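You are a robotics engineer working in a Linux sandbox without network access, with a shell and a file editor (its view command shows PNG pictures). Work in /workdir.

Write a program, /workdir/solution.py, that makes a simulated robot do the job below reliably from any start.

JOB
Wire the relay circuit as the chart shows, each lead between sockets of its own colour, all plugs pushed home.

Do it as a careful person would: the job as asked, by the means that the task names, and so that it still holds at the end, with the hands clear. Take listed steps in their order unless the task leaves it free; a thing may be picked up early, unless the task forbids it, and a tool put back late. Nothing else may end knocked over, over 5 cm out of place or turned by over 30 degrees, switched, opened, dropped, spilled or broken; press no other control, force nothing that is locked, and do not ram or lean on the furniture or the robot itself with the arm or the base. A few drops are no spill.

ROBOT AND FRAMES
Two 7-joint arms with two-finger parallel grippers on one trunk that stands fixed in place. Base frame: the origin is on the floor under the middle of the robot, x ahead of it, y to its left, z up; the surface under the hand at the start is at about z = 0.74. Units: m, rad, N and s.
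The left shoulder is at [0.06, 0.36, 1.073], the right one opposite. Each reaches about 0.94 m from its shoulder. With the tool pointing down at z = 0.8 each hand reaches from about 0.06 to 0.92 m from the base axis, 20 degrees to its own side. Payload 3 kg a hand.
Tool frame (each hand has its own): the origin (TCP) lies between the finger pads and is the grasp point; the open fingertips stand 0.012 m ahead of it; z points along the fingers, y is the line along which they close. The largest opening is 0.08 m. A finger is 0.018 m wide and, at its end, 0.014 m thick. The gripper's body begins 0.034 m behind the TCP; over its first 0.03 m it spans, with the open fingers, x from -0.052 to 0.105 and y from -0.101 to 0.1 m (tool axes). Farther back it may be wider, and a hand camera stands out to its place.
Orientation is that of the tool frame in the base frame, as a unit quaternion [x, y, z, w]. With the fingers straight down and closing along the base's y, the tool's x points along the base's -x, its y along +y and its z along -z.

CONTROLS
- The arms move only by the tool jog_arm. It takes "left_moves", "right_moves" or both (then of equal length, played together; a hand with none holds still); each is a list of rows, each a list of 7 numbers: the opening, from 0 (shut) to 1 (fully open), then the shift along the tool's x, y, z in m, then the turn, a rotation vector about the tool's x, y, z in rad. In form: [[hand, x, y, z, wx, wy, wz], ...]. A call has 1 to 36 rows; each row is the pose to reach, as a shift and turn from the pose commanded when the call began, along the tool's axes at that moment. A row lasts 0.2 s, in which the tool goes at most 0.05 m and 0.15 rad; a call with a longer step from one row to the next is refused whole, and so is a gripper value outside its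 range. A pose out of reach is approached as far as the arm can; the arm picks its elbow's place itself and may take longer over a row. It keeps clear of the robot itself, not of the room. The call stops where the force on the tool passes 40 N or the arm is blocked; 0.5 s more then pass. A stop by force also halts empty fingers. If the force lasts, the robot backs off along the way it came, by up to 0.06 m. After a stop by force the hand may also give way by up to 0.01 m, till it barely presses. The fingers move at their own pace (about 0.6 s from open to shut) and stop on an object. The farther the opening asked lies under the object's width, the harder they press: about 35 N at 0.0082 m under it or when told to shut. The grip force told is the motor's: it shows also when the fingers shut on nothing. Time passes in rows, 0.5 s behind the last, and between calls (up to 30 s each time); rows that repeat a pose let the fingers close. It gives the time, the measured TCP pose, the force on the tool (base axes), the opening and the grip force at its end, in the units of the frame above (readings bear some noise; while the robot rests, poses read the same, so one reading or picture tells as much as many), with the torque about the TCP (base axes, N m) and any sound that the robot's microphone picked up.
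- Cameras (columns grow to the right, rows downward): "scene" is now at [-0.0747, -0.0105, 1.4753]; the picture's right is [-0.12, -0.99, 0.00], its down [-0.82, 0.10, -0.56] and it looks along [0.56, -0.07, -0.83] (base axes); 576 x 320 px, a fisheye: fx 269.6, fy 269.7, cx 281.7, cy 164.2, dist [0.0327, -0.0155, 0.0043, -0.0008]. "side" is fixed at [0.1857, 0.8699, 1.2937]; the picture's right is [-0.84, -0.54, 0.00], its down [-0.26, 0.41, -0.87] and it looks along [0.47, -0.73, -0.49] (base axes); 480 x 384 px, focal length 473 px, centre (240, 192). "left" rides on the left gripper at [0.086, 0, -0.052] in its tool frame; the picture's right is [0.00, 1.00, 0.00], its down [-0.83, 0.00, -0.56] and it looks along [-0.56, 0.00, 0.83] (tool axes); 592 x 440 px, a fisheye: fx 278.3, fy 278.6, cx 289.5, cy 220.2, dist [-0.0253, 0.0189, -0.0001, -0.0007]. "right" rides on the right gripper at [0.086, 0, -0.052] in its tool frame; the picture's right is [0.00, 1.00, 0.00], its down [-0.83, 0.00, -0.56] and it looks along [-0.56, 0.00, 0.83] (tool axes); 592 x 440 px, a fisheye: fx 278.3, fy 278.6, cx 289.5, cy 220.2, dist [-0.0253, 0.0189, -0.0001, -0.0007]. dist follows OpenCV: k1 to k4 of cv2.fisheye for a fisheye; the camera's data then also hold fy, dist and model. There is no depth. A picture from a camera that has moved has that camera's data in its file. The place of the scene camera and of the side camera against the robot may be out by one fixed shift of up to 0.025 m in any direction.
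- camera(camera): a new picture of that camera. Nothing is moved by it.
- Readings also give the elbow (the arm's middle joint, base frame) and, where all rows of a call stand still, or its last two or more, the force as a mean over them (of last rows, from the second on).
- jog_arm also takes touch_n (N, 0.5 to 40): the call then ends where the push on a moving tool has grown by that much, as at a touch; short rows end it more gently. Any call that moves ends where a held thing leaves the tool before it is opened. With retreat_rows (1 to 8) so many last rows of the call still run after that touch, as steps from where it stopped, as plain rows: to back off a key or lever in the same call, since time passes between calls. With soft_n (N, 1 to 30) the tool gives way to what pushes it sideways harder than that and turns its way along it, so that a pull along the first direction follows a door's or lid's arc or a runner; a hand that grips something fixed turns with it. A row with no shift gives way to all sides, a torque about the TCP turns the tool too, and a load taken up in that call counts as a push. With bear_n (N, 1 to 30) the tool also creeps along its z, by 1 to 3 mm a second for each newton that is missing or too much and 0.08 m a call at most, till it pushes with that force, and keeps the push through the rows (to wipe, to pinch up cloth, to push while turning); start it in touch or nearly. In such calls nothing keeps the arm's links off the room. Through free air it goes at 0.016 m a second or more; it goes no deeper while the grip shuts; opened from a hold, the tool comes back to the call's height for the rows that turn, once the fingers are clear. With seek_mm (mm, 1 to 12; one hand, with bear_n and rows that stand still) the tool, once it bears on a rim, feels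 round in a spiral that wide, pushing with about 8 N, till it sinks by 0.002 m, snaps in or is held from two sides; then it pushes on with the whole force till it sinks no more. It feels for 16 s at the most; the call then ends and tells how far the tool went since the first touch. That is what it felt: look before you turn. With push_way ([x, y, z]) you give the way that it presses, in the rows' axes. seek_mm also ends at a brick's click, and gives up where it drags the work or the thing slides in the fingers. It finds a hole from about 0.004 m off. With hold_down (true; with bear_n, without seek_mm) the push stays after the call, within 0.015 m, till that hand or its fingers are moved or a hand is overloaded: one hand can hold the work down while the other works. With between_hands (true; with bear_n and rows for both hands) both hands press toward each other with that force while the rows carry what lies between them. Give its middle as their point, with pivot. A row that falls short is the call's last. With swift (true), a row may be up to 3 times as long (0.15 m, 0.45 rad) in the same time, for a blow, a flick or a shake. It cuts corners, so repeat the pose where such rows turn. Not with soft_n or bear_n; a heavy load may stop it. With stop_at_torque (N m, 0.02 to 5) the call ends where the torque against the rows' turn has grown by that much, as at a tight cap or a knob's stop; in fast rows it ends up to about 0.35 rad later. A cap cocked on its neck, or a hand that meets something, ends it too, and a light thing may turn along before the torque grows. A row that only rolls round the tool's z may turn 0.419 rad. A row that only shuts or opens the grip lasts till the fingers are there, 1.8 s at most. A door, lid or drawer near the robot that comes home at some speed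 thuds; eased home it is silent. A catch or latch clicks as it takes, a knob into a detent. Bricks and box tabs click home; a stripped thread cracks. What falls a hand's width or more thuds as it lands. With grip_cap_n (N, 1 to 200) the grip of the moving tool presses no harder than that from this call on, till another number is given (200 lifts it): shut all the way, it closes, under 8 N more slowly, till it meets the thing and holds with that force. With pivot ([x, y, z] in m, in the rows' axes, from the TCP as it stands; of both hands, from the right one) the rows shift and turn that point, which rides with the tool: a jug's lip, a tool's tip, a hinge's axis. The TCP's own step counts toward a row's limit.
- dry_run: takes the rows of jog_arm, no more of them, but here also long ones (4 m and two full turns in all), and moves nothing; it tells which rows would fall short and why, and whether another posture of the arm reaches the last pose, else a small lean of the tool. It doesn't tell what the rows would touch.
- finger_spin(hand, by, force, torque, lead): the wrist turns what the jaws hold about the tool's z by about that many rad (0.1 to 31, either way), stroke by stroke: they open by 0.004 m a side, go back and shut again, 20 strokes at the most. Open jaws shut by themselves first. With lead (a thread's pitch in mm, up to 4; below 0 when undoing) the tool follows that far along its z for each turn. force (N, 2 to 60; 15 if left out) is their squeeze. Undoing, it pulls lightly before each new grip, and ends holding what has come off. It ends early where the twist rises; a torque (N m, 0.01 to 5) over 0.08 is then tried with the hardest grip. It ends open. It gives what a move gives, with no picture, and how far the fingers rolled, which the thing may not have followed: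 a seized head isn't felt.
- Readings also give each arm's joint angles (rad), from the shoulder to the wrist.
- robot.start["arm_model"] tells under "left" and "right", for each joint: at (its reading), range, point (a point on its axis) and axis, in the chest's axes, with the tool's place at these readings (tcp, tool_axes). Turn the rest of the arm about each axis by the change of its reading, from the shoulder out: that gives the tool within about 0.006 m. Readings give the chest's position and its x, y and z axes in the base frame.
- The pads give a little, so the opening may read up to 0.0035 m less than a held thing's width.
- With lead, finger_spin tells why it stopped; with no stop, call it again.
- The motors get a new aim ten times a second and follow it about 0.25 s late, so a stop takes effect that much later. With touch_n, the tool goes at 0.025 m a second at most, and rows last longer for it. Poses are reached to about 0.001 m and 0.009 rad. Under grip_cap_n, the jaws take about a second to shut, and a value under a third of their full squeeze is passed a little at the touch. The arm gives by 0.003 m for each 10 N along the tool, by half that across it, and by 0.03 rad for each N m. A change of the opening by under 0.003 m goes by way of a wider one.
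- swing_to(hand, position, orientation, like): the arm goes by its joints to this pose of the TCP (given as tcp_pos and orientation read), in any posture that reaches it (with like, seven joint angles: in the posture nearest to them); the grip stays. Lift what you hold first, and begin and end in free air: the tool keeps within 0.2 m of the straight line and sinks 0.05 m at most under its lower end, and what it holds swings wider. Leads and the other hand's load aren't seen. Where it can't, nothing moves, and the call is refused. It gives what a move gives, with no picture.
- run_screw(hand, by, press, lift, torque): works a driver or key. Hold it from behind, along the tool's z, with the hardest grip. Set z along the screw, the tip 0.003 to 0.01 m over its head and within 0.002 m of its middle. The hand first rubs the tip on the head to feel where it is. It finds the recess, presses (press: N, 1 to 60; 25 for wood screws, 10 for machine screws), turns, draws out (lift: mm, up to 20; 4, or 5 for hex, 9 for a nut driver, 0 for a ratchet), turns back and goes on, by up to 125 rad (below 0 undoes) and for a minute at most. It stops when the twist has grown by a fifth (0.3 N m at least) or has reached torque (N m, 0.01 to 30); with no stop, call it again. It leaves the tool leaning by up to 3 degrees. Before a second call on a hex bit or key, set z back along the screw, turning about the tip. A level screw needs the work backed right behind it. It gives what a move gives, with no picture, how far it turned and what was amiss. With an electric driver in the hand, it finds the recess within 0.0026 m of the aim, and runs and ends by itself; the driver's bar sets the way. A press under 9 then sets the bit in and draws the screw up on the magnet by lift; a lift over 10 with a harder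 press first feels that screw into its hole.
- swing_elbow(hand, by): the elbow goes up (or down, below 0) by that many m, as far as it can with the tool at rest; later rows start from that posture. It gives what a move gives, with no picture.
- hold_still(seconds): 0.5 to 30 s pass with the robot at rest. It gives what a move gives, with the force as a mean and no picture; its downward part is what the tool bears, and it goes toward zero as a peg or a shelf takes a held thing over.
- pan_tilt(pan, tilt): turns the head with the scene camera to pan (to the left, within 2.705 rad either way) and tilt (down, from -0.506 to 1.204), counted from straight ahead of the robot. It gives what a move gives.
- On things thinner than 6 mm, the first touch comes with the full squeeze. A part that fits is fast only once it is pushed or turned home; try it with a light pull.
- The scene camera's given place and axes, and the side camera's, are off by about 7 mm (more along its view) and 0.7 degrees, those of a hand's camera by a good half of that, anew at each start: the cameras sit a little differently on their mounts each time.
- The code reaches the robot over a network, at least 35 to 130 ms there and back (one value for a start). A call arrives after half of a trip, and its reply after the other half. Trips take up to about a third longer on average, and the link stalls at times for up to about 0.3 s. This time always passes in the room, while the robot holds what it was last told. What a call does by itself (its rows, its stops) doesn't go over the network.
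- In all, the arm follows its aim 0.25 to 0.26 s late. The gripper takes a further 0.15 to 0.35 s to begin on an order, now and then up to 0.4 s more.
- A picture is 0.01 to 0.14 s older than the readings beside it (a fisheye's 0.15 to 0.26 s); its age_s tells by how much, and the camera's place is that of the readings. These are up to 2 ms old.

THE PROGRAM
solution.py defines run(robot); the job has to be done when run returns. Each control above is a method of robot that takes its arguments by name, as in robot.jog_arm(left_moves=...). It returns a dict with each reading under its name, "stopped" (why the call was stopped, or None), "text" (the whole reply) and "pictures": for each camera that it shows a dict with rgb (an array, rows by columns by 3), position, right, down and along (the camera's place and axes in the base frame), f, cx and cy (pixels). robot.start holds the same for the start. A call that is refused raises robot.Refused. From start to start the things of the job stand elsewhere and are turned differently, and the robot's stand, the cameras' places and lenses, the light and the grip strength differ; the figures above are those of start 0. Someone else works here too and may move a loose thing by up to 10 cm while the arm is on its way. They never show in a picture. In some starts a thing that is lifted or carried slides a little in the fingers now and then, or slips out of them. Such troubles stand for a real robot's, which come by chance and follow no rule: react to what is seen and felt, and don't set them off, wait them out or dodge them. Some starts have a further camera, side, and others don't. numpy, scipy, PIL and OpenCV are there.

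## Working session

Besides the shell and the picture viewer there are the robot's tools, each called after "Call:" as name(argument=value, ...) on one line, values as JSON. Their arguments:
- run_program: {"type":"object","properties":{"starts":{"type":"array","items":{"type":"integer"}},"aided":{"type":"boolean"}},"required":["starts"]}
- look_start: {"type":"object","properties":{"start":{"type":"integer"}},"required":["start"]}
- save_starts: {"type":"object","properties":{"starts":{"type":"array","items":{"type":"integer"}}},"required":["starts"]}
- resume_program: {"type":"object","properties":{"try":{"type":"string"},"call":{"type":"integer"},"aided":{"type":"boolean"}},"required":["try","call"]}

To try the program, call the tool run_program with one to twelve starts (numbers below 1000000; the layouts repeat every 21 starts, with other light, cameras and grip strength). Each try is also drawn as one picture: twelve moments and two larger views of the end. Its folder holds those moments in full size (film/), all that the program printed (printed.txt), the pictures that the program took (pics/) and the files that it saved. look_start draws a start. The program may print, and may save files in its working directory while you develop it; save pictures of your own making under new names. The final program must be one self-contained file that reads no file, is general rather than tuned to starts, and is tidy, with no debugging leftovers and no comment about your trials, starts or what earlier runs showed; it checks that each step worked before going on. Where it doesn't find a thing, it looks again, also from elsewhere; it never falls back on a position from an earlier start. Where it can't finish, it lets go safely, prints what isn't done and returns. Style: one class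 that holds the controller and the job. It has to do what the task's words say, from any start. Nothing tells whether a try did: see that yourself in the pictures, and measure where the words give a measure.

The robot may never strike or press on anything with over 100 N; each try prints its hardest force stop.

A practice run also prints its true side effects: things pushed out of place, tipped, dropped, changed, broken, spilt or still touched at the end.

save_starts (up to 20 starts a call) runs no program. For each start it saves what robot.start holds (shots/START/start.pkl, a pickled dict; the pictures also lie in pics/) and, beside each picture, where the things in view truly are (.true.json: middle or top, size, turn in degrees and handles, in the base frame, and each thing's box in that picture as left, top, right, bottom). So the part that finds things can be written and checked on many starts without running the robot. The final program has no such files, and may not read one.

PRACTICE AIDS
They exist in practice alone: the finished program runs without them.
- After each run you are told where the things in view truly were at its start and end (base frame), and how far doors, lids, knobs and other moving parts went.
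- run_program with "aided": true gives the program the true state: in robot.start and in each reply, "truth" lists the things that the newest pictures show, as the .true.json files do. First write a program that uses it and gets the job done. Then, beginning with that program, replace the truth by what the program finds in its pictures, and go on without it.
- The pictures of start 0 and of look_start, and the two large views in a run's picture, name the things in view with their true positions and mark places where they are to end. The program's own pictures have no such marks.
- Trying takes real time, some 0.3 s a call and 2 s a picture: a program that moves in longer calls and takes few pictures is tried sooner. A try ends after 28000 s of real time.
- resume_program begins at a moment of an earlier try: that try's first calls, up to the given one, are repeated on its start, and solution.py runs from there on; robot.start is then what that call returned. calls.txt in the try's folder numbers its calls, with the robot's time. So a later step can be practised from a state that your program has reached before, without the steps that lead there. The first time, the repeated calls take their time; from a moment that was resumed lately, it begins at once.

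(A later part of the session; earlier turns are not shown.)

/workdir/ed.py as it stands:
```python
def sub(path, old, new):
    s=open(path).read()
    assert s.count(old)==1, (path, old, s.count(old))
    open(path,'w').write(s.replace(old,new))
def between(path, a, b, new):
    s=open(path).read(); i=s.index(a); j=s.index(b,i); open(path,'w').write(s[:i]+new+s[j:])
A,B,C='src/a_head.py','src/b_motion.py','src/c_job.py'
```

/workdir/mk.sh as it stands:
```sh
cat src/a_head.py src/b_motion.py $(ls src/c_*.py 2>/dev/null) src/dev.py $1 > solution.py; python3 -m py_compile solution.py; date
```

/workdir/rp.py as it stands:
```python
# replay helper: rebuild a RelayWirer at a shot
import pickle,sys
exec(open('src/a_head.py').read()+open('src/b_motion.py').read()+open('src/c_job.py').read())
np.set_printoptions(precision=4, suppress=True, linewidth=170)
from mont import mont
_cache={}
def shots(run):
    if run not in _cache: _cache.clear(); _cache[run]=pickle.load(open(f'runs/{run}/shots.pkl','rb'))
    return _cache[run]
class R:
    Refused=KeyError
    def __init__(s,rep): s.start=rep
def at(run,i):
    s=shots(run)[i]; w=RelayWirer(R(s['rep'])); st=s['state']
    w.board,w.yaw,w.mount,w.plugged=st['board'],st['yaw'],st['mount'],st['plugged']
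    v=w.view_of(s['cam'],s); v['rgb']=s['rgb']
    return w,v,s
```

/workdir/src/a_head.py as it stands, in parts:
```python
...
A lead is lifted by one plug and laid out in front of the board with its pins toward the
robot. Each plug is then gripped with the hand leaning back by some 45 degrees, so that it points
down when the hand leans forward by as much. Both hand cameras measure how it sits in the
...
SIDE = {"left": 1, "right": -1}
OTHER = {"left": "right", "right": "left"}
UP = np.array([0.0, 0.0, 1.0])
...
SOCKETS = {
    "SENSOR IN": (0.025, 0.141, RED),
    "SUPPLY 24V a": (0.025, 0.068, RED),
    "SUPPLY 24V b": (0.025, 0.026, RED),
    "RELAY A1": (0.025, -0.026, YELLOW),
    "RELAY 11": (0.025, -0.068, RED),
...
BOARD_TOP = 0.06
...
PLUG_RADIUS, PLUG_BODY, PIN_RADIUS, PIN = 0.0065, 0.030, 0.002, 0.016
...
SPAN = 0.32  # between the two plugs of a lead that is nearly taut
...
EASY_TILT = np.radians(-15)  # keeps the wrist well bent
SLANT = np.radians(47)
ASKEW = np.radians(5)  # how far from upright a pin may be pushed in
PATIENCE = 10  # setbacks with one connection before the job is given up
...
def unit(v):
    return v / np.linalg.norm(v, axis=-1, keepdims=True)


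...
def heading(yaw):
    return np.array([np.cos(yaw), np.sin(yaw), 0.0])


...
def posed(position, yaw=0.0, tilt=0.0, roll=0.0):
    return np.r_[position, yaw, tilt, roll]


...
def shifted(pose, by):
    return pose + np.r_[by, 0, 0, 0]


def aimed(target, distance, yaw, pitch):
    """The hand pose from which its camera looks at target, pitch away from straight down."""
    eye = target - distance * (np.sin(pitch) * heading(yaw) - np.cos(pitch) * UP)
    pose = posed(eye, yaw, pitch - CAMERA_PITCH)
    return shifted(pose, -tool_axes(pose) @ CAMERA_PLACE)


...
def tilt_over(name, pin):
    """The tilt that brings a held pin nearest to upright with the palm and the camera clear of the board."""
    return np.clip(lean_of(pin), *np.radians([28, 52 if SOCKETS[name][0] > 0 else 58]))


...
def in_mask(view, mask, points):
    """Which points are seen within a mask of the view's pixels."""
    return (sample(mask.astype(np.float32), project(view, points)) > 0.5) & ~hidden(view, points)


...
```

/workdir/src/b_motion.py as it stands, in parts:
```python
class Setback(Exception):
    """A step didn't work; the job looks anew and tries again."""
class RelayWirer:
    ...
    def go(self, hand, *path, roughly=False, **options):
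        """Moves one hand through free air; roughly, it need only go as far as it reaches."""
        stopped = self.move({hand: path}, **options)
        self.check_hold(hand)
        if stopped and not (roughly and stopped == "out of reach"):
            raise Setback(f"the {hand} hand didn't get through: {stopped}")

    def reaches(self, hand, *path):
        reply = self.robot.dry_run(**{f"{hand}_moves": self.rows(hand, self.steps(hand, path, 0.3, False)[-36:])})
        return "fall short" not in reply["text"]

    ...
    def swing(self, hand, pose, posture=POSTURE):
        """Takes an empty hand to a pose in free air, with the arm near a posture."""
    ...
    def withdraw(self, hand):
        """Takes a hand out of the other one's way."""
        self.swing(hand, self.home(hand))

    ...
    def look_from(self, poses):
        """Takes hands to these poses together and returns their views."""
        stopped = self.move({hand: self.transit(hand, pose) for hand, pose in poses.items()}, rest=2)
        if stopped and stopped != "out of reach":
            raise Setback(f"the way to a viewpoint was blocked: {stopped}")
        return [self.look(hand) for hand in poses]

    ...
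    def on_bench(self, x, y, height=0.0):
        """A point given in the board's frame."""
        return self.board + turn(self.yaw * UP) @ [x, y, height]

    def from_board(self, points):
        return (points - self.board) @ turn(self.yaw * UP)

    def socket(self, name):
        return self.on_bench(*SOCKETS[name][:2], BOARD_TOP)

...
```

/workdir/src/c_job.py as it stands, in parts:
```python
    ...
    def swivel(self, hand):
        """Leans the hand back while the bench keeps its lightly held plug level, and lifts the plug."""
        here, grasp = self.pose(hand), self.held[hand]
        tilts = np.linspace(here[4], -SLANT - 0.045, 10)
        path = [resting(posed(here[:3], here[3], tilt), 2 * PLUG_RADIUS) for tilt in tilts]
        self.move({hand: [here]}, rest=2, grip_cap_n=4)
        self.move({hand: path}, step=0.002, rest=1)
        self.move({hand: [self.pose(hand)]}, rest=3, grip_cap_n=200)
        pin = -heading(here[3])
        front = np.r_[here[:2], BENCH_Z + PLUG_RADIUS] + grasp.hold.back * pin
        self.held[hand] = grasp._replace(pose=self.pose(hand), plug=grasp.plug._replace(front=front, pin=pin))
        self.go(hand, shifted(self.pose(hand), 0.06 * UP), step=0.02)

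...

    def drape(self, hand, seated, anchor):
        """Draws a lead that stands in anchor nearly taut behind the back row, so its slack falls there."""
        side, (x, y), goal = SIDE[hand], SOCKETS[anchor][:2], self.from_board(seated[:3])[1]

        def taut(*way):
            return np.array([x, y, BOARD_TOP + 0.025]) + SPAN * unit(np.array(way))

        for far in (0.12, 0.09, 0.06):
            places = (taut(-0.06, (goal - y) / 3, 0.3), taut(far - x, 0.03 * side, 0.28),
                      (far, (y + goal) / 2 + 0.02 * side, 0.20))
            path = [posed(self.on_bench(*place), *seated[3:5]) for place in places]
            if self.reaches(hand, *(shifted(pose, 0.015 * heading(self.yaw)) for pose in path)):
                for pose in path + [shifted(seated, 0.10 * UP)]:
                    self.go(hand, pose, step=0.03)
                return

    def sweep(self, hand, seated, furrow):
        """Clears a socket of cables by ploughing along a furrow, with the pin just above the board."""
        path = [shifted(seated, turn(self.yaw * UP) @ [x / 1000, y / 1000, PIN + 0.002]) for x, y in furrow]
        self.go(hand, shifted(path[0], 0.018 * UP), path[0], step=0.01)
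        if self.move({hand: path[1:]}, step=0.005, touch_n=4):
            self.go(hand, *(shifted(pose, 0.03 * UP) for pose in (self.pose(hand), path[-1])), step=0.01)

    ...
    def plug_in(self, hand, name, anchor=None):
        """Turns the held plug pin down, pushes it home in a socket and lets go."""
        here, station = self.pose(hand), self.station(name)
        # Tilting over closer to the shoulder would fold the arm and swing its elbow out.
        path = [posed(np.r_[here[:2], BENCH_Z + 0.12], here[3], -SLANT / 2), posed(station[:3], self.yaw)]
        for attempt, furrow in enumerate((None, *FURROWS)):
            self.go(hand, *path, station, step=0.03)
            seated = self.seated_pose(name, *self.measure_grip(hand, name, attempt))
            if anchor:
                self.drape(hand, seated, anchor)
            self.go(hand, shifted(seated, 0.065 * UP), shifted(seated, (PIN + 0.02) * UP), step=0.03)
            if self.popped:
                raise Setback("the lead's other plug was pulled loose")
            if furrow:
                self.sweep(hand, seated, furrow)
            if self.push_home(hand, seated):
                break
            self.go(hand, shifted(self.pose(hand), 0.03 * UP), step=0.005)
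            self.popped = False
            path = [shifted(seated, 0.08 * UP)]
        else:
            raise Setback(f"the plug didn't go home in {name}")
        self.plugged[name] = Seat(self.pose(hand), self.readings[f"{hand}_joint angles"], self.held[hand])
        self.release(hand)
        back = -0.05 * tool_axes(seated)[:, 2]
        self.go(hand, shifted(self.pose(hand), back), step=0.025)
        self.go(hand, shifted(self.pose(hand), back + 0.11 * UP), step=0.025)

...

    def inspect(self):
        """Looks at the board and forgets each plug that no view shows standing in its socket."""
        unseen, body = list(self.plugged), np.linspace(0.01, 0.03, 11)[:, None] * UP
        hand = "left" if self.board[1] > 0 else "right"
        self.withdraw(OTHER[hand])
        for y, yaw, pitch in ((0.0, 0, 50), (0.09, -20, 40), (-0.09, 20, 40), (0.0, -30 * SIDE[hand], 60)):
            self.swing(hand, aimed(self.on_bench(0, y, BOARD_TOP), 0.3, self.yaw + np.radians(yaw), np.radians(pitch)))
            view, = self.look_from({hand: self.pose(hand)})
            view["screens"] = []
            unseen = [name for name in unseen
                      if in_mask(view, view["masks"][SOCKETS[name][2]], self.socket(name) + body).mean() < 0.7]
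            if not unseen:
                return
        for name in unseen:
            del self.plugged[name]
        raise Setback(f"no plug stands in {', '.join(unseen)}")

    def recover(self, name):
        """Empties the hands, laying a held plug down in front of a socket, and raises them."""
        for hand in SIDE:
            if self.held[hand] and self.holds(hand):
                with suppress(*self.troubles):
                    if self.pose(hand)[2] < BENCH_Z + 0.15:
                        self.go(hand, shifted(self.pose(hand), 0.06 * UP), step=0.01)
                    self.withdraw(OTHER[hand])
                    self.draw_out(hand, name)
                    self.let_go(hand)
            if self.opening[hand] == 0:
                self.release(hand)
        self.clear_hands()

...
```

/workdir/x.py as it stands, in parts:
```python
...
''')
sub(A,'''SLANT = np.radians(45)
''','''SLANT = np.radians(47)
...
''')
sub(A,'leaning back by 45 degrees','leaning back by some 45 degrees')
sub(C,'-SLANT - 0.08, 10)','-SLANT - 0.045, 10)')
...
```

```bash
cd /workdir && python3 - <<'E'
from ed import *
sub(A,'SLANT = np.radians(47)','SLANT = np.radians(45)')
sub(A,'leaning back by some 45 degrees','leaning back by 45 degrees')
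sub(A,'ASKEW = np.radians(5)','ASKEW = np.radians(3)')
sub(A,'52 if SOCKETS[name][0] > 0 else 58','53 if SOCKETS[name][0] > 0 else 56')
sub(C,'-SLANT - 0.045','-SLANT - 0.06')
between(C,'    def drape(','    def sweep(','''    def draping_path(self, hand, seated, anchor):
        """A way that draws a lead in anchor nearly taut behind the back row, so its slack falls there."""
        side, (x, y), goal = SIDE[hand], SOCKETS[anchor][:2], self.from_board(seated[:3])[1]

        def taut(*way):
            return np.array([x, y, BOARD_TOP + 0.025]) + SPAN * unit(np.array(way))

        for far in (0.12, 0.09, 0.06):
            places = (taut(-0.06, (goal - y) / 3, 0.3), taut(far - x, 0.03 * side, 0.28),
                      (far, (y + goal) / 2 + 0.02 * side, 0.20))
            path = [posed(self.on_bench(*place), *seated[3:5]) for place in places]
            if self.reaches(hand, *(shifted(pose, 0.015 * heading(self.yaw)) for pose in path)):
                return path + [shifted(seated, 0.10 * UP)]
        return []

    def descend(self, hand, seated, anchor):
        """Brings the held plug over its socket. If the lead catches on the way, it backs out and tells so."""
        path = self.draping_path(hand, seated, anchor) if anchor else []
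        path += [shifted(seated, height * UP) for height in (0.065, PIN + 0.02)]
        for index, pose in enumerate(path):
            self.go(hand, pose, step=0.03)
            if self.popped:
                raise Setback("the lead's other plug was pulled loose")
            if np.linalg.norm(self.readings[f"{hand}_wrist_force"]) > 7:
                self.go(hand, *path[index::-1], step=0.03)
                return False
        return True

''')
between(C,'            if anchor:\n                self.drape','            if furrow:','''            if not self.descend(hand, seated, anchor):
                path = []
                continue
''')
between(C,'    def inspect(','    def recover(','''    def inspect(self):
        """Looks at the board and forgets each plug that isn't standing in its socket.

        A plug that cables cross in every view is there if it shows more than the board behind it does.
        """
        doubtful, body = dict.fromkeys(self.plugged, 0.0), np.linspace(0.01, 0.03, 11)[:, None] * UP
        hand = "left" if self.board[1] > 0 else "right"
        self.withdraw(OTHER[hand])
        for y, yaw, pitch in ((0.0, 0, 50), (0.09, -20, 40), (-0.09, 20, 40), (0.0, -30 * SIDE[hand], 60)):
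            self.swing(hand, aimed(self.on_bench(0, y, BOARD_TOP), 0.3, self.yaw + np.radians(yaw), np.radians(pitch)))
            view, = self.look_from({hand: self.pose(hand)})
            view["screens"] = []
            for name in list(doubtful):
                own, bare = (in_mask(view, mask, self.socket(name) + body).mean()
                             for mask in (view["masks"][SOCKETS[name][2]], ~view["masks"].any(0)))
                doubtful[name] += own - bare
                if own > 0.7:
                    del doubtful[name]
            if not doubtful:
                return
        if gone := [name for name, evidence in doubtful.items() if evidence < 0]:
            self.plugged = {name: seat for name, seat in self.plugged.items() if name not in gone}
            raise Setback(f"no plug stands in {', '.join(gone)}")

''')
E
sed -n '/def plug_in/,/def unplug/p' src/c_job.py
cat > ins.py <<'E'
from rp import *
body=np.linspace(0.01, 0.03, 11)[:, None] * UP
def ev(w,v,name):
    v['screens']=[]
    return [in_mask(v, m, w.socket(name) + body).mean() for m in (v["masks"][SOCKETS[name][2]], ~v["masks"].any(0))]
for i in range(223,227):
    w,v,s=at('021_start43',i); print(i,s['tag'],[(n,np.round(ev(w,v,n),2).tolist()) for n in w.plugged if ev(w,v,n)[0]<.7])
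E_,P_=[],[]
for run in sys.argv[1:]:
    for i,s in enumerate(shots(run)):
        if 'inspect' in s['tag']:
            w,v,s=at(run,i)
            for n in SOCKETS: (P_ if n in w.plugged else E_).append(ev(w,v,n))
for nm,X in (('empty',E_),('plugged',P_)):
    X=np.array(X); print(nm,len(X),'own',np.percentile(X[:,0],[0,1,5,50,95,99,100]),'own-bare',np.percentile(X[:,0]-X[:,1],[0,1,5,50,95,99,100]))
E
python3 ins.py 020_start43 020_start44 020_start47 020_start52 020_start57 020_start59 020_start61
```

```text
    def plug_in(self, hand, name, anchor=None):
        """Turns the held plug pin down, pushes it home in a socket and lets go."""
        here, station = self.pose(hand), self.station(name)
        # Tilting over closer to the shoulder would fold the arm and swing its elbow out.
        path = [posed(np.r_[here[:2], BENCH_Z + 0.12], here[3], -SLANT / 2), posed(station[:3], self.yaw)]
        for attempt, furrow in enumerate((None, *FURROWS)):
            self.go(hand, *path, station, step=0.03)
            seated = self.seated_pose(name, *self.measure_grip(hand, name, attempt))
            if not self.descend(hand, seated, anchor):
                path = []
                continue
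            if furrow:
                self.sweep(hand, seated, furrow)
            if self.push_home(hand, seated):
                break
            self.go(hand, shifted(self.pose(hand), 0.03 * UP), step=0.005)
            self.popped = False
            path = [shifted(seated, 0.08 * UP)]
        else:
            raise Setback(f"the plug didn't go home in {name}")
        self.plugged[name] = Seat(self.pose(hand), self.readings[f"{hand}_joint angles"], self.held[hand])
        self.release(hand)
        back = -0.05 * tool_axes(seated)[:, 2]
        self.go(hand, shifted(self.pose(hand), back), step=0.025)
        self.go(hand, shifted(self.pose(hand), back + 0.11 * UP), step=0.025)

    def unplug(self, name):
223 look_from/inspect [('RELAY 11', [0.64, 0.0]), ('SUPPLY 24V b', [0.36, 0.45]), ('SENSOR IN', [0.55, 0.0]), ('RELAY A1', [0.64, 0.36])]
224 look_from/inspect [('RELAY 11', [0.55, 0.09]), ('VALVE Y+', [0.64, 0.36])]
225 look_from/inspect [('RELAY 11', [0.64, 0.09]), ('SUPPLY 24V b', [0.64, 0.27])]
226 look_from/inspect [('RELAY 11', [0.0, 0.45]), ('SENSOR IN', [0.0, 0.0])]
empty 230 own [0.     0.     0.     0.     0.     0.     0.5455] own-bare [-1.     -1.     -1.     -1.     -0.7273 -0.6364  0.0909]
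plugged 442 own [0.     0.1818 0.6364 1.     1.     1.     1.    ] own-bare [-0.4545 -0.1445  0.5455  1.      1.      1.      1.    ]
```

```bash
cd /workdir && sh mk.sh e10.py && mkdir -p old/v7 && cp src/*.py old/v7/ && grep -c "FORCE=0" solution.py
```

```text
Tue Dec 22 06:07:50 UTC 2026
1
```

Call:
run_program(starts=[63,65,66,68,70,74,75,77,79,81,82,83])

```text
start 63: the program ran to its end; ended at 863 s after 548 calls; force stops 0; side effects: none; picture: runs/022_start63/film.png
truly, at the start (base frame, m): red lead middle [0.698, 0.469, 0.743]; red plug middle [0.586, 0.516, 0.746], turned 81.0 degrees; red plug middle [0.571, 0.48, 0.746], turned 75.0 degrees; yellow lead middle [0.809, 0.432, 0.744]; yellow plug middle [0.694, 0.459, 0.747], turned 89.0 degrees; yellow plug middle [0.681, 0.427, 0.746], turned 85.0 degrees; blue lead middle [0.709, 0.325, 0.743]; blue plug middle [0.588, 0.353, 0.746], turned 86.0 degrees; blue plug middle [0.585, 0.316, 0.746], turned 86.0 degrees; red lead middle [0.609, -0.23, 0.743]; red plug middle [0.506, -0.162, 0.746], turned 65.0 degrees; red plug middle [0.49, -0.196, 0.746], turned 65.0 degrees; yellow lead middle [0.625, -0.326, 0.743]; yellow plug middle [0.52, -0.261, 0.746], turned 67.0 degrees; yellow plug middle [0.505, -0.296, 0.746], turned 67.0 degrees; blue lead middle [0.837, -0.405, 0.743]
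truly, at the end (base frame, m): red lead middle [0.733, 0.048, 0.815]; red plug middle [0.671, 0.096, 0.813], turned 102.0 degrees; red plug middle [0.671, 0.002, 0.812], turned 97.0 degrees; yellow lead middle [0.702, -0.004, 0.839]; yellow plug middle [0.621, 0.002, 0.812], turned -52.0 degrees; yellow plug middle [0.671, -0.071, 0.812], turned 93.0 degrees; blue lead middle [0.689, 0.09, 0.856]; blue plug middle [0.621, 0.138, 0.812], turned 7.0 degrees; blue plug middle [0.621, 0.044, 0.812], turned 92.0 degrees; red lead middle [0.733, 0.171, 0.82]; red plug middle [0.671, 0.211, 0.812], turned -77.0 degrees; red plug middle [0.671, 0.138, 0.812], turned 98.0 degrees; yellow lead middle [0.701, 0.135, 0.838]; yellow plug middle [0.621, 0.211, 0.812], turned -119.0 degrees; yellow plug middle [0.671, 0.044, 0.812], turned 96.0 degrees; blue lead middle [0.684, 0.0, 0.851]
All six leads are plugged in.
plugged 12 real 1637

start 65: the program ran to its end; ended at 1004 s after 619 calls; force stops 0; side effects: none; picture: runs/022_start65/film.png
truly, at the start (base frame, m): red lead middle [0.726, 0.545, 0.743]; red plug middle [0.614, 0.49, 0.746], turned 125.0 degrees; red plug middle [0.636, 0.459, 0.746], turned 125.0 degrees; yellow lead middle [0.627, 0.244, 0.743]; yellow plug middle [0.518, 0.261, 0.746], turned 67.0 degrees; yellow plug middle [0.503, 0.226, 0.746], turned 67.0 degrees; blue lead middle [0.557, 0.208, 0.745]; blue plug middle [0.457, 0.151, 0.746], turned 113.0 degrees; blue plug middle [0.472, 0.116, 0.746], turned 113.0 degrees; red lead middle [0.7, -0.244, 0.743]; red plug middle [0.581, -0.208, 0.746], turned 82.0 degrees; red plug middle [0.576, -0.246, 0.746], turned 82.0 degrees; yellow lead middle [0.802,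 -0.325, 0.743]; yellow plug middle [0.681, -0.313, 0.747], turned -101.0 degrees; yellow plug middle [0.685, -0.344, 0.749], turned -72.0 degrees; blue lead middle [0.684, -0.351, 0.743]
truly, at the end (base frame, m): red lead middle [0.733, -0.003, 0.823]; red plug middle [0.671, 0.046, 0.812], turned -100.0 degrees; red plug middle [0.671, -0.048, 0.812], turned 97.0 degrees; yellow lead middle [0.605, 0.052, 0.833]; yellow plug middle [0.671, -0.006, 0.812], turned 120.0 degrees; yellow plug middle [0.621, 0.161, 0.812], turned -80.0 degrees; blue lead middle [0.681, 0.049, 0.844]; blue plug middle [0.621, 0.088, 0.812], turned -98.0 degrees; blue plug middle [0.621, -0.006, 0.812], turned 124.0 degrees; red lead middle [0.688, 0.139, 0.833]; red plug middle [0.671, 0.161, 0.812], turned -124.0 degrees; red plug middle [0.671, 0.088, 0.812], turned 96.0 degrees; yellow lead middle [0.703, -0.057, 0.838]; yellow plug middle [0.621, -0.048, 0.812], turned 32.0 degrees; yellow plug middle [0.671, -0.121, 0.812], turned -90.0 degrees; blue lead middle [0.658, -0.056, 0.852]
All six leads are plugged in.
plugged 12 real 1811

start 66: the program ran to its end; ended at 901 s after 570 calls; force stops 0; side effects: none; picture: runs/022_start66/film.png
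truly, at the start (base frame, m): red lead middle [0.688, 0.408, 0.743]; red plug middle [0.575, 0.458, 0.746], turned 75.0 degrees; red plug middle [0.565, 0.421, 0.746], turned 75.0 degrees; yellow lead middle [0.641, 0.26, 0.743]; yellow plug middle [0.532, 0.311, 0.746], turned 73.0 degrees; yellow plug middle [0.516, 0.277, 0.746], turned 74.0 degrees; blue lead middle [0.607, 0.203, 0.746]; blue plug middle [0.547, 0.181, 0.746], turned 55.0 degrees; blue plug middle [0.525, 0.15, 0.746], turned 55.0 degrees; red lead middle [0.607, -0.159, 0.743]; red plug middle [0.541, -0.09, 0.746], turned 117.0 degrees; red plug middle [0.558, -0.124, 0.746], turned 117.0 degrees; yellow lead middle [0.752, -0.244, 0.743]; yellow plug middle [0.628, -0.249, 0.746], turned 101.0 degrees; yellow plug middle [0.636, -0.286, 0.746], turned 101.0 degrees; blue lead middle [0.795, -0.427, 0.743]
truly, at the end (base frame, m): red lead middle [0.783, 0.126, 0.815]; red plug middle [0.721, 0.161, 0.812], turned 93.0 degrees; red plug middle [0.721, 0.088, 0.812], turned 99.0 degrees; yellow lead middle [0.743, 0.082, 0.838]; yellow plug middle [0.671, 0.161, 0.812], turned -122.0 degrees; yellow plug middle [0.721, -0.006, 0.812], turned 91.0 degrees; blue lead middle [0.714, -0.004, 0.85]; blue plug middle [0.671, 0.046, 0.812], turned 98.0 degrees; blue plug middle [0.671, -0.121, 0.812], turned 107.0 degrees; red lead middle [0.773, -0.012, 0.819]; red plug middle [0.721, 0.046, 0.812], turned -83.0 degrees; red plug middle [0.721, -0.048, 0.812], turned 78.0 degrees; yellow lead middle [0.761, -0.047, 0.843]; yellow plug middle [0.671, -0.048, 0.812], turned 89.0 degrees; yellow plug middle [0.721, -0.121, 0.812], turned 100.0 degrees; blue lead middle [0.698, -0.002, 0.872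]
All six leads are plugged in.
plugged 12 real 1652

start 68: the program ran to its end; ended at 888 s after 551 calls; force stops 0; side effects: none; picture: runs/022_start68/film.png
truly, at the start (base frame, m): red lead middle [0.621, 0.402, 0.743]; red plug middle [0.497, 0.395, 0.746], turned 101.0 degrees; red plug middle [0.503, 0.37, 0.746], turned 97.0 degrees; yellow lead middle [0.598, 0.33, 0.744]; yellow plug middle [0.492, 0.272, 0.746], turned 126.0 degrees; yellow plug middle [0.51, 0.239, 0.746], turned 130.0 degrees; blue lead middle [0.78, 0.223, 0.743]; blue plug middle [0.694, 0.253, 0.746], turned 75.0 degrees; blue plug middle [0.684, 0.217, 0.746], turned 75.0 degrees; red lead middle [0.82, -0.248, 0.743]; red plug middle [0.696, -0.254, 0.746], turned 102.0 degrees; red plug middle [0.704, -0.291, 0.746], turned 102.0 degrees; yellow lead middle [0.654, -0.323, 0.743]; yellow plug middle [0.528, -0.329, 0.746], turned 113.0 degrees; yellow plug middle [0.543, -0.365, 0.746], turned 113.0 degrees; blue lead middle [0.647, -0.452, 0.743]
truly, at the end (base frame, m): red lead middle [0.733, -0.045, 0.836]; red plug middle [0.671, -0.004, 0.812], turned -120.0 degrees; red plug middle [0.671, -0.098, 0.812], turned 95.0 degrees; yellow lead middle [0.706, -0.108, 0.84]; yellow plug middle [0.621, -0.098, 0.812], turned -74.0 degrees; yellow plug middle [0.671, -0.171, 0.812], turned 99.0 degrees; blue lead middle [0.671, -0.009, 0.877]; blue plug middle [0.621, 0.038, 0.812], turned 77.0 degrees; blue plug middle [0.621, -0.056, 0.812], turned 92.0 degrees; red lead middle [0.735, 0.072, 0.833]; red plug middle [0.671, 0.111, 0.812], turned -119.0 degrees; red plug middle [0.671, 0.038, 0.812], turned 84.0 degrees; yellow lead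 middle [0.674, 0.019, 0.844]; yellow plug middle [0.621, 0.111, 0.812], turned -122.0 degrees; yellow plug middle [0.671, -0.056, 0.812], turned 89.0 degrees; blue lead middle [0.689, -0.099, 0.866]
All six leads are plugged in.
plugged 12 real 1651

start 70: the program ran to its end; ended at 1198 s after 731 calls; force stops 0; side effects: none; picture: runs/022_start70/film.png
truly, at the start (base frame, m): red lead middle [0.612, 0.326, 0.743]; red plug middle [0.52, 0.41, 0.746], turned 56.0 degrees; red plug middle [0.499, 0.378, 0.746], turned 56.0 degrees; yellow lead middle [0.844, 0.252, 0.743]; yellow plug middle [0.72, 0.256, 0.746], turned 97.0 degrees; yellow plug middle [0.725, 0.218, 0.746], turned 97.0 degrees; blue lead middle [0.591, 0.189, 0.749]; blue plug middle [0.48, 0.139, 0.746], turned 124.0 degrees; blue plug middle [0.501, 0.108, 0.746], turned 124.0 degrees; red lead middle [0.57, -0.237, 0.756]; red plug middle [0.454, -0.177, 0.747], turned 68.0 degrees; red plug middle [0.458, -0.224, 0.747], turned 64.0 degrees; yellow lead middle [0.593, -0.261, 0.753]; yellow plug middle [0.471, -0.286, 0.746], turned 108.0 degrees; yellow plug middle [0.498, -0.341, 0.746], turned 132.0 degrees; blue lead middle [0.767, -0.509, 0.743]
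truly, at the end (base frame, m): red lead middle [0.69, 0.003, 0.831]; red plug middle [0.671, -0.004, 0.812], turned 30.0 degrees; red plug middle [0.671, -0.098, 0.812], turned 93.0 degrees; yellow lead middle [0.707, -0.11, 0.841]; yellow plug middle [0.621, -0.098, 0.812], turned -57.0 degrees; yellow plug middle [0.671, -0.171, 0.812], turned 89.0 degrees; blue lead middle [0.62, -0.062, 0.849]; blue plug middle [0.621, 0.038, 0.812], turned -79.0 degrees; blue plug middle [0.621, -0.056, 0.812], turned 96.0 degrees; red lead middle [0.634, 0.033, 0.833]; red plug middle [0.671, 0.111, 0.812], turned -13.0 degrees; red plug middle [0.671, 0.038, 0.812], turned 54.0 degrees; yellow lead middle [0.666, 0.025, 0.839]; yellow plug middle [0.621, 0.111, 0.812], turned 11.0 degrees; yellow plug middle [0.671, -0.056, 0.812], turned -9.0 degrees; blue lead middle [0.687, -0.088, 0.854]
RELAY 11 to SUPPLY 24V b: the lead doesn't lie alone in front of the board
RELAY 11 to SUPPLY 24V b: the plug sits badly in the fingers
All six leads are plugged in.
plugged 12 real 2317

start 74: the program ran to its end; ended at 1046 s after 640 calls; force stops 0; side effects: none; picture: runs/022_start74/film.png
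truly, at the start (base frame, m): red lead middle [0.619, 0.292, 0.743]; red plug middle [0.502, 0.33, 0.746], turned 77.0 degrees; red plug middle [0.494, 0.293, 0.746], turned 77.0 degrees; yellow lead middle [0.738, 0.232, 0.743]; yellow plug middle [0.618, 0.264, 0.746], turned 84.0 degrees; yellow plug middle [0.614, 0.226, 0.746], turned 84.0 degrees; blue lead middle [0.605, 0.137, 0.743]; blue plug middle [0.486, 0.122, 0.746], turned 96.0 degrees; blue plug middle [0.49, 0.084, 0.746], turned 96.0 degrees; red lead middle [0.593, -0.299, 0.743]; red plug middle [0.509, -0.209, 0.746], turned 51.0 degrees; red plug middle [0.485, -0.238, 0.746], turned 51.0 degrees; yellow lead middle [0.783, -0.385, 0.747]; yellow plug middle [0.715, -0.368, 0.747], turned 107.0 degrees; yellow plug middle [0.725, -0.405, 0.746], turned 105.0 degrees; blue lead middle [0.672, -0.378, 0.744]
truly, at the end (base frame, m): red lead middle [0.734, 0.022, 0.824]; red plug middle [0.671, 0.061, 0.812], turned -77.0 degrees; red plug middle [0.671, -0.012, 0.812], turned 91.0 degrees; yellow lead middle [0.705, -0.01, 0.836]; yellow plug middle [0.621, 0.061, 0.812], turned -46.0 degrees; yellow plug middle [0.671, -0.106, 0.812], turned 98.0 degrees; blue lead middle [0.69, -0.128, 0.864]; blue plug middle [0.621, -0.054, 0.812], turned 61.0 degrees; blue plug middle [0.621, -0.221, 0.812], turned 125.0 degrees; red lead middle [0.736, -0.095, 0.82]; red plug middle [0.671, -0.054, 0.812], turned 107.0 degrees; red plug middle [0.671, -0.148, 0.812], turned 101.0 degrees; yellow lead middle [0.691, -0.169, 0.857]; yellow plug middle [0.621, -0.148, 0.812], turned 79.0 degrees; yellow plug middle [0.671, -0.221, 0.812], turned 83.0 degrees; blue lead middle [0.614, -0.114, 0.84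]
VALVE Y+ to RELAY 14: a plug can't be gripped where it was seen
VALVE Y+ to RELAY 14: the fingers met something above the bench
All six leads are plugged in.
plugged 12 real 1874

start 75: the program ran to its end; ended at 1087 s after 675 calls; force stops 0; side effects: none; picture: runs/022_start75/film.png
truly, at the start (base frame, m): red lead middle [0.639, 0.512, 0.743]; red plug middle [0.512, 0.503, 0.746], turned 100.0 degrees; red plug middle [0.527, 0.475, 0.746], turned 98.0 degrees; yellow lead middle [0.593, 0.433, 0.743]; yellow plug middle [0.475, 0.399, 0.746], turned 115.0 degrees; yellow plug middle [0.489, 0.364, 0.746], turned 118.0 degrees; blue lead middle [0.686, 0.419, 0.743]; blue plug middle [0.576, 0.362, 0.746], turned 126.0 degrees; blue plug middle [0.598, 0.331, 0.746], turned 126.0 degrees; red lead middle [0.56, -0.121, 0.743]; red plug middle [0.488, -0.06, 0.746], turned 125.0 degrees; red plug middle [0.51, -0.091, 0.746], turned 125.0 degrees; yellow lead middle [0.624, -0.218, 0.743]; yellow plug middle [0.501, -0.224, 0.746], turned 102.0 degrees; yellow plug middle [0.508, -0.262, 0.746], turned 102.0 degrees; blue lead middle [0.728, -0.282, 0.743]
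truly, at the end (base frame, m): red lead middle [0.723, 0.187, 0.84]; red plug middle [0.671, 0.211, 0.812], turned -123.0 degrees; red plug middle [0.671, 0.138, 0.812], turned 84.0 degrees; yellow lead middle [0.713, -0.01, 0.832]; yellow plug middle [0.621, 0.002, 0.812], turned 122.0 degrees; yellow plug middle [0.671, -0.071, 0.812], turned 91.0 degrees; blue lead middle [0.626, 0.041, 0.837]; blue plug middle [0.621, 0.138, 0.812], turned -137.0 degrees; blue plug middle [0.621, 0.044, 0.812], turned 91.0 degrees; red lead middle [0.617, 0.033, 0.816]; red plug middle [0.671, 0.096, 0.812], turned -87.0 degrees; red plug middle [0.671, 0.002, 0.812], turned 76.0 degrees; yellow lead middle [0.614, 0.095, 0.821]; yellow plug middle [0.621, 0.211, 0.812], turned -112.0 degrees; yellow plug middle [0.671, 0.044, 0.812], turned 100.0 degrees; blue lead middle [0.681, 0.016, 0.84]
SUPPLY 24V a to SENSOR IN: the fingers met something above the bench
RELAY A2 to SUPPLY 0V a: the left hand didn't get through: out of reach
All six leads are plugged in.
plugged 12 real 2098

start 77: the program ran to its end; ended at 976 s after 615 calls; force stops 0; side effects: none; picture: runs/022_start77/film.png
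truly, at the start (base frame, m): red lead middle [0.761, 0.514, 0.743]; red plug middle [0.646, 0.469, 0.746], turned 120.0 degrees; red plug middle [0.665, 0.436, 0.746], turned 120.0 degrees; yellow lead middle [0.714, 0.265, 0.743]; yellow plug middle [0.59, 0.277, 0.746], turned 93.0 degrees; yellow plug middle [0.592, 0.239, 0.746], turned 93.0 degrees; blue lead middle [0.789, 0.244, 0.75]; blue plug middle [0.686, 0.301, 0.746], turned 58.0 degrees; blue plug middle [0.666, 0.269, 0.747], turned 58.0 degrees; red lead middle [0.662, -0.176, 0.743]; red plug middle [0.57, -0.092, 0.746], turned 81.0 degrees; red plug middle [0.564, -0.129, 0.746], turned 81.0 degrees; yellow lead middle [0.818, -0.316, 0.743]; yellow plug middle [0.697, -0.285, 0.746], turned 85.0 degrees; yellow plug middle [0.694, -0.323, 0.746], turned 85.0 degrees; blue lead middle [0.671, -0.394, 0.743]
truly, at the end (base frame, m): red lead middle [0.78, 0.141, 0.828]; red plug middle [0.771, 0.161, 0.812], turned -131.0 degrees; red plug middle [0.771, 0.088, 0.812], turned 88.0 degrees; yellow lead middle [0.813, 0.092, 0.845]; yellow plug middle [0.721, 0.161, 0.813], turned 86.0 degrees; yellow plug middle [0.771, -0.006, 0.812], turned 101.0 degrees; blue lead middle [0.787, 0.075, 0.856]; blue plug middle [0.721, 0.088, 0.812], turned 79.0 degrees; blue plug middle [0.721, -0.006, 0.812], turned 102.0 degrees; red lead middle [0.747, -0.044, 0.827]; red plug middle [0.771, 0.046, 0.812], turned -90.0 degrees; red plug middle [0.771, -0.048, 0.812], turned 74.0 degrees; yellow lead middle [0.762, -0.065, 0.839]; yellow plug middle [0.721, -0.048, 0.812], turned -124.0 degrees; yellow plug middle [0.771, -0.121, 0.812], turned 93.0 degrees; blue lead middle [0.788, -0.042, 0.865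]
All six leads are plugged in.
plugged 12 real 1740

start 79: the program ran to its end; ended at 983 s after 600 calls; force stops 0; side effects: none; picture: runs/022_start79/film.png
truly, at the start (base frame, m): red lead middle [0.747, 0.44, 0.743]; red plug middle [0.635, 0.494, 0.746], turned 73.0 degrees; red plug middle [0.624, 0.458, 0.746], turned 73.0 degrees; yellow lead middle [0.643, 0.464, 0.748]; yellow plug middle [0.524, 0.432, 0.746], turned 115.0 degrees; yellow plug middle [0.54, 0.398, 0.746], turned 115.0 degrees; blue lead middle [0.648, 0.322, 0.743]; blue plug middle [0.525, 0.339, 0.746], turned 91.0 degrees; blue plug middle [0.525, 0.301, 0.746], turned 91.0 degrees; red lead middle [0.677, -0.156, 0.743]; red plug middle [0.553, -0.153, 0.746], turned 97.0 degrees; red plug middle [0.557, -0.19, 0.746], turned 97.0 degrees; yellow lead middle [0.619, -0.274, 0.743]; yellow plug middle [0.504, -0.229, 0.746], turned 77.0 degrees; yellow plug middle [0.495, -0.266, 0.746], turned 77.0 degrees; blue lead middle [0.762, -0.388, 0.743]
truly, at the end (base frame, m): red lead middle [0.736, 0.05, 0.827]; red plug middle [0.671, 0.096, 0.812], turned -65.0 degrees; red plug middle [0.671, 0.002, 0.812], turned 97.0 degrees; yellow lead middle [0.712, -0.02, 0.839]; yellow plug middle [0.621, 0.002, 0.812], turned -54.0 degrees; yellow plug middle [0.671, -0.071, 0.812], turned 85.0 degrees; blue lead middle [0.69, 0.016, 0.854]; blue plug middle [0.621, 0.096, 0.812], turned 33.0 degrees; blue plug middle [0.621, -0.071, 0.812], turned 89.0 degrees; red lead middle [0.669, 0.12, 0.831]; red plug middle [0.671, 0.211, 0.812], turned -143.0 degrees; red plug middle [0.671, 0.138, 0.812], turned 93.0 degrees; yellow lead middle [0.709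, 0.142, 0.835]; yellow plug middle [0.621, 0.211, 0.812], turned 84.0 degrees; yellow plug middle [0.671, 0.044, 0.812], turned 100.0 degrees; blue lead middle [0.637, 0.045, 0.862]
All six leads are plugged in.
plugged 12 real 1827

start 81: the program ran to its end; ended at 1139 s after 716 calls; force stops 0; side effects: none; picture: runs/022_start81/film.png
truly, at the start (base frame, m): red lead middle [0.629, 0.489, 0.743]; red plug middle [0.512, 0.448, 0.746], turned 118.0 degrees; red plug middle [0.53, 0.414, 0.746], turned 118.0 degrees; yellow lead middle [0.635, 0.254, 0.743]; yellow plug middle [0.517, 0.29, 0.746], turned 82.0 degrees; yellow plug middle [0.511, 0.253, 0.746], turned 82.0 degrees; blue lead middle [0.637, 0.148, 0.796]; blue plug middle [0.541, 0.161, 0.746], turned 89.0 degrees; blue plug middle [0.54, 0.123, 0.746], turned 89.0 degrees; red lead middle [0.615, -0.185, 0.743]; red plug middle [0.543, -0.082, 0.746], turned 55.0 degrees; red plug middle [0.521, -0.113, 0.746], turned 55.0 degrees; yellow lead middle [0.639, -0.228, 0.744]; yellow plug middle [0.519, -0.189, 0.746], turned 95.0 degrees; yellow plug middle [0.523, -0.227, 0.746], turned 95.0 degrees; blue lead middle [0.833, -0.441, 0.743]
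truly, at the end (base frame, m): red lead middle [0.765, 0.162, 0.818]; red plug middle [0.721, 0.161, 0.812], turned 5.0 degrees; red plug middle [0.721, 0.088, 0.812], turned 91.0 degrees; yellow lead middle [0.761, 0.096, 0.843]; yellow plug middle [0.671, 0.161, 0.812], turned 97.0 degrees; yellow plug middle [0.721, -0.006, 0.812], turned 92.0 degrees; blue lead middle [0.738, -0.022, 0.861]; blue plug middle [0.671, 0.046, 0.812], turned 50.0 degrees; blue plug middle [0.671, -0.121, 0.812], turned 77.0 degrees; red lead middle [0.752, 0.006, 0.836]; red plug middle [0.721, 0.046, 0.812], turned -125.0 degrees; red plug middle [0.721, -0.048, 0.812], turned 88.0 degrees; yellow lead middle [0.667, -0.128, 0.824]; yellow plug middle [0.671, -0.048, 0.812], turned -76.0 degrees; yellow plug middle [0.721, -0.121, 0.812], turned 68.0 degrees; blue lead middle [0.726, 0.048, 0.843]
RELAY 11 to SUPPLY 24V b: a plug slipped out of the left hand
SUPPLY 24V a to SENSOR IN: the plug sits badly in the fingers
VALVE Y+ to RELAY 14: the fingers met something above the bench
VALVE Y+ to RELAY 14: the fingers met something above the bench
All six leads are plugged in.
plugged 12 real 1954

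start 82: the program ran to its end; ended at 1097 s after 678 calls; force stops 0; side effects: none; picture: runs/022_start82/film.png
truly, at the start (base frame, m): red lead middle [0.643, 0.339, 0.743]; red plug middle [0.533, 0.3, 0.746], turned 104.0 degrees; red plug middle [0.542, 0.263, 0.746], turned 104.0 degrees; yellow lead middle [0.808, 0.314, 0.743]; yellow plug middle [0.686, 0.335, 0.746], turned 89.0 degrees; yellow plug middle [0.685, 0.297, 0.746], turned 89.0 degrees; blue lead middle [0.775, 0.211, 0.743]; blue plug middle [0.652, 0.231, 0.746], turned 89.0 degrees; blue plug middle [0.652, 0.193, 0.746], turned 89.0 degrees; red lead middle [0.636, -0.13, 0.794]; red plug middle [0.543, -0.159, 0.746], turned 107.0 degrees; red plug middle [0.555, -0.196, 0.746], turned 107.0 degrees; yellow lead middle [0.816, -0.382, 0.743]; yellow plug middle [0.708, -0.32, 0.747], turned 68.0 degrees; yellow plug middle [0.695, -0.356, 0.746], turned 69.0 degrees; blue lead middle [0.659, -0.323, 0.743]
truly, at the end (base frame, m): red lead middle [0.782, 0.09, 0.815]; red plug middle [0.721, 0.111, 0.812], turned 80.0 degrees; red plug middle [0.721, 0.038, 0.812], turned 106.0 degrees; yellow lead middle [0.756, 0.039, 0.833]; yellow plug middle [0.671, 0.111, 0.812], turned -59.0 degrees; yellow plug middle [0.721, -0.056, 0.812], turned 99.0 degrees; blue lead middle [0.736, -0.007, 0.849]; blue plug middle [0.671, 0.038, 0.812], turned -56.0 degrees; blue plug middle [0.671, -0.056, 0.812], turned 91.0 degrees; red lead middle [0.782, -0.023, 0.833]; red plug middle [0.721, -0.004, 0.812], turned 91.0 degrees; red plug middle [0.721, -0.098, 0.812], turned 136.0 degrees; yellow lead middle [0.76, -0.112, 0.837]; yellow plug middle [0.671,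 -0.098, 0.812], turned -10.0 degrees; yellow plug middle [0.721, -0.171, 0.812], turned 97.0 degrees; blue lead middle [0.739, -0.096, 0.859]
RELAY 11 to SUPPLY 24V b: the plug sits badly in the fingers
RELAY 11 to SUPPLY 24V b: a plug slipped out of the right hand
RELAY 11 to SUPPLY 24V b: the fingers met something above the bench
RELAY 11 to SUPPLY 24V b: the fingers met something above the bench
All six leads are plugged in.
plugged 12 real 1918

start 83: the program ran to its end; ended at 2087 s after 1117 calls; force stops 0; side effects: yellow lead a is still touched; yellow lead is still touched; picture: runs/022_start83/film.png
truly, at the start (base frame, m): red lead middle [0.644, 0.344, 0.743]; red plug middle [0.533, 0.363, 0.746], turned 70.0 degrees; red plug middle [0.52, 0.328, 0.746], turned 70.0 degrees; yellow lead middle [0.724, 0.297, 0.743]; yellow plug middle [0.603, 0.323, 0.746], turned 87.0 degrees; yellow plug middle [0.601, 0.285, 0.746], turned 87.0 degrees; blue lead middle [0.607, 0.234, 0.743]; blue plug middle [0.485, 0.203, 0.746], turned 121.0 degrees; blue plug middle [0.504, 0.171, 0.746], turned 121.0 degrees; red lead middle [0.564, -0.231, 0.743]; red plug middle [0.489, -0.13, 0.746], turned 65.0 degrees; red plug middle [0.474, -0.164, 0.746], turned 65.0 degrees; yellow lead middle [0.59, -0.397, 0.743]; yellow plug middle [0.494, -0.318, 0.746], turned 60.0 degrees; yellow plug middle [0.475, -0.351, 0.746], turned 60.0 degrees; blue lead middle [0.795, -0.516, 0.743]
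truly, at the end (base frame, m): red lead middle [0.723, 0.115, 0.819]; red plug middle [0.671, 0.111, 0.812], turned 86.0 degrees; red plug middle [0.671, 0.038, 0.812], turned 114.0 degrees; yellow lead middle [0.634, -0.106, 0.909]; yellow plug middle [0.571, -0.122, 0.921], turned -129.0 degrees; yellow plug middle [0.671, -0.171, 0.813], turned 136.0 degrees; blue lead middle [0.491, 0.395, 0.743]; blue plug middle [0.363, 0.429, 0.747], turned 105.0 degrees; blue plug middle [0.392, 0.298, 0.747], turned 130.0 degrees; red lead middle [0.66, -0.092, 0.826]; red plug middle [0.671, -0.004, 0.812], turned -123.0 degrees; red plug middle [0.671, -0.098, 0.812], turned 80.0 degrees; yellow lead middle [0.7, 0.027, 0.848]; yellow plug middle [0.621, 0.111, 0.812], turned -121.0 degrees; yellow plug middle [0.671, -0.056, 0.812], turned 100.0 degrees; blue lead middle [0.795, -0.516, 0.743]
RELAY 11 to SUPPLY 24V b: a plug slipped out of the right hand
SUPPLY 24V a to SENSOR IN: a plug slipped out of the right hand
VALVE Y+ to RELAY 14: the plug didn't go home in RELAY 14
VALVE Y+ to RELAY 14: the plug sits badly in the fingers
VALVE Y+ to RELAY 14: the right hand didn't get through: out of reach
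VALVE Y+ to RELAY 14: the lead's free plug couldn't be had
VALVE Y+ to RELAY 14: the plug didn't go home in RELAY 14
VALVE Y+ to RELAY 14: the plug didn't go home in RELAY 14
VALVE Y+ to RELAY 14: the plug didn't go home in RELAY 14
VALVE Y+ to RELAY 14: the right hand didn't get through: stopped in row 3 (right hand): the arm was blocked; the commanded pose is now the measured one
Not done: VALVE Y+ to RELAY 14
Not done: VALVE Y- to SUPPLY 0V b
Not done: RELAY A2 to SUPPLY 0V a
plugged 7 real 4421
```

```bash
cd /workdir && grep -n "^DEPTH\|^CONN\|^FIT\|^[A-Z]* .* to \|^BEND" runs/022_start83/log.txt | cut -c1-130 | sed -n 22,140p
```

```text
315:FIT [ 0.0095 -0.      0.0201] 44.92994217182018 25
324:DEPTH [-0.0006  0.0006  0.0001] snap
343:FIT [ 0.0094 -0.      0.0207] 48.177661472470604 22
355:DEPTH [0.0006 0.0006 0.    ] snap
363:CONNECTED 6
380:BEND 1
403:FIT [ 0.012  -0.      0.0238] 40.47970568057739 26
409:DEPTH [-0.0008  0.0005 -0.0005] snap
427:FIT [0.0082 0.     0.02  ] 44.93620313750323 28
438:DEPTH [-0.0007  0.0015  0.0025] None
444:FIT [ 0.008  -0.      0.0191] 45.347617990846345 25
457:DEPTH [-0.0008  0.0018  0.0025] None
464:FIT [ 0.007  -0.      0.0193] 44.891887425020144 29
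477:DEPTH [-0.002   0.001   0.0024] None
483:FIT [0.0067 0.     0.0191] 43.62113910385757 28
500:DEPTH [0.0003 0.0006 0.0031] None
502:VALVE Y+ to RELAY 14: the plug didn't go home in RELAY 14
523:FIT [ 0.0062 -0.      0.0254] 24.939006519552578 25
527:FIT [ 0.0062 -0.      0.0251] 24.86146684085696 22
531:FIT [0.0063 0.     0.0253] 24.958841629409676 24
533:VALVE Y+ to RELAY 14: the plug sits badly in the fingers
553:FIT [ 0.0066 -0.      0.018 ] 44.436386718907 28
566:DEPTH [-0.0026  0.0019  0.0043] None
572:FIT [ 0.0073 -0.      0.0202] 43.715241167519366 25
585:DEPTH [-0.0006  0.0017  0.0018] None
592:FIT [ 0.0068 -0.      0.0196] 43.606440475807815 29
605:DEPTH [-0.0004  0.0017  0.0015] None
611:FIT [ 0.0063 -0.      0.0188] 45.651203186413404 27
615:VALVE Y+ to RELAY 14: the right hand didn't get through: out of reach
630:BEND 1
638:VALVE Y+ to RELAY 14: the lead's free plug couldn't be had
654:BEND 1
675:FIT [ 0.0087 -0.      0.0198] 36.78424329306012 26
682:DEPTH [-0.0007  0.0005  0.    ] snap
712:FIT [ 0.012  -0.      0.0173] 53.13879568519041 26
722:DEPTH [-0.0009  0.0017  0.0024] None
728:FIT [0.0115 0.     0.017 ] 53.10761095461251 21
732:FIT [0.0117 0.     0.0169] 53.09582029267394 27
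745:DEPTH [-0.0007  0.0021  0.0022] None
752:FIT [ 0.0114 -0.      0.0166] 55.79800092208635 27
765:DEPTH [-0.0012  0.0015  0.002 ] None
771:FIT [0.0106 0.     0.0167] 54.690052785254615 26
784:DEPTH [-0.0007  0.0015  0.0018] None
786:VALVE Y+ to RELAY 14: the plug didn't go home in RELAY 14
808:FIT [ 0.012  -0.      0.0166] 56.2082656968487 26
819:DEPTH [-0.0023  0.0014  0.0016] None
825:FIT [ 0.0111 -0.      0.0181] 51.18934593237349 17
829:FIT [ 0.0105 -0.      0.0173] 52.310429203405334 28
842:DEPTH [0.0001 0.0012 0.002 ] None
849:FIT [ 0.0095 -0.      0.0175] 51.23277670533598 28
862:DEPTH [-0.0018  0.0015  0.0016] None
868:FIT [ 0.01   -0.      0.0182] 48.13295152768194 20
872:FIT [ 0.0096 -0.      0.0185] 47.80103732616562 18
876:FIT [ 0.0098 -0.      0.0181] 49.074724001058705 23
891:DEPTH [-0.0013  0.0007  0.0012] None
893:VALVE Y+ to RELAY 14: the plug didn't go home in RELAY 14
915:FIT [ 0.0097 -0.      0.0237] 45.662258257778305 28
925:DEPTH [-0.0003  0.0013  0.0007] None
931:FIT [ 0.0091 -0.      0.0207] 48.95170426782547 26
946:DEPTH [-0.      0.0002  0.0021] None
953:FIT [ 0.0082 -0.      0.0186] 54.19365252619475 29
967:DEPTH [-0.0006  0.0015  0.0021] None
973:FIT [ 0.0091 -0.      0.0179] 57.21446660991795 28
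987:DEPTH [-0.0004  0.0002  0.002 ] None
989:VALVE Y+ to RELAY 14: the plug didn't go home in RELAY 14
1011:FIT [ 0.0105 -0.      0.0221] 45.03670660978629 29
1024:DEPTH [0.0008 0.0008 0.0038] None
1030:FIT [ 0.0119 -0.      0.0216] 47.94855638368393 24
1047:DEPTH [-0.0027  0.002   0.0016] None
1054:FIT [ 0.0092 -0.      0.0222] 40.47757775638642 27
1067:DEPTH [-0.0015  0.0018  0.0016] None
1073:FIT [ 0.0097 -0.      0.0231] 40.51538539293335 22
1082:   [989] sweep t=2076.7 real 12/4400 R36 [0.5659, -0.1393, 0.8417] F[-0.2, 0.2, 0.2] op12.2 elb-0.57 q[2.2, -1.3, -1.8, -2.3,
1083:   [990] sweep t=2077.8 real 3/4402 R11 [0.5647, -0.1382, 0.8512] F[0.1, -0.5, -0.4] op12.2 elb-0.57 q[2.2, -1.3, -1.8, -2.3,
1084:VALVE Y+ to RELAY 14: the right hand didn't get through: stopped in row 3 (right hand): the arm was blocked; the commanded po
1085:   [991] recover t=2078.9 real 2/4405 R7 [0.5634, -0.1361, 0.8603] F[-0.2, -0.2, 0.1] op12.2 elb-0.57 q[2.2, -1.3, -1.8, -2.3
1086:   [992] grip t=2080.0 real 3/4407 R1 [0.5633, -0.1358, 0.86] F[-0.04, -0.05, -0.52] op21.0 elb-0.57 q[2.2, -1.3, -1.8, -2.3,
1087:   [993] swing t=2080.8 real 2/4409 R4 [0.5615, -0.1351, 0.8628] F[0.3, 0.1, -0.3] op21.0 elb-0.57 q[2.2, -1.3, -1.8, -2.3, 1
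1088:   [994] swing t=2082.6 real 4/4413 R0 [0.5619, -0.1334, 0.8651] F[0.9, 0.6, 0.5] op21.0 elb-0.56 q[2.2, -1.2, -1.8, -2.2, 1.
1089:   [995] swing t=2083.9 real 3/4416 R11 [0.5606, -0.1325, 0.9426] F[0.3, -0.4, -0.3] op21.0 elb-0.57 q[2.1, -1.2, -1.6, -2.0,
1090:   [996] swing t=2084.8 real 1/4417 R2 [0.561, -0.1317, 0.9463] F[-0.5, -0.2, -0.3] op21.0 elb-0.57 q[2.1, -1.2, -1.6, -2.0, 
1091:   [997] swing t=2085.9 real 2/4419 R0 [0.5611, -0.1322, 0.9503] F[0.7, 0.2, 0.9] op21.0 elb-0.57 q[2.1, -1.2, -1.6, -2.0, 1.
1092:   [998] swing t=2086.9 real 2/4421 R9 [0.5589, -0.1308, 0.958] F[-0.3, 0.5, 0.6] op21.0 elb-0.57 q[2.1, -1.1, -1.5, -2.0, 1.
```

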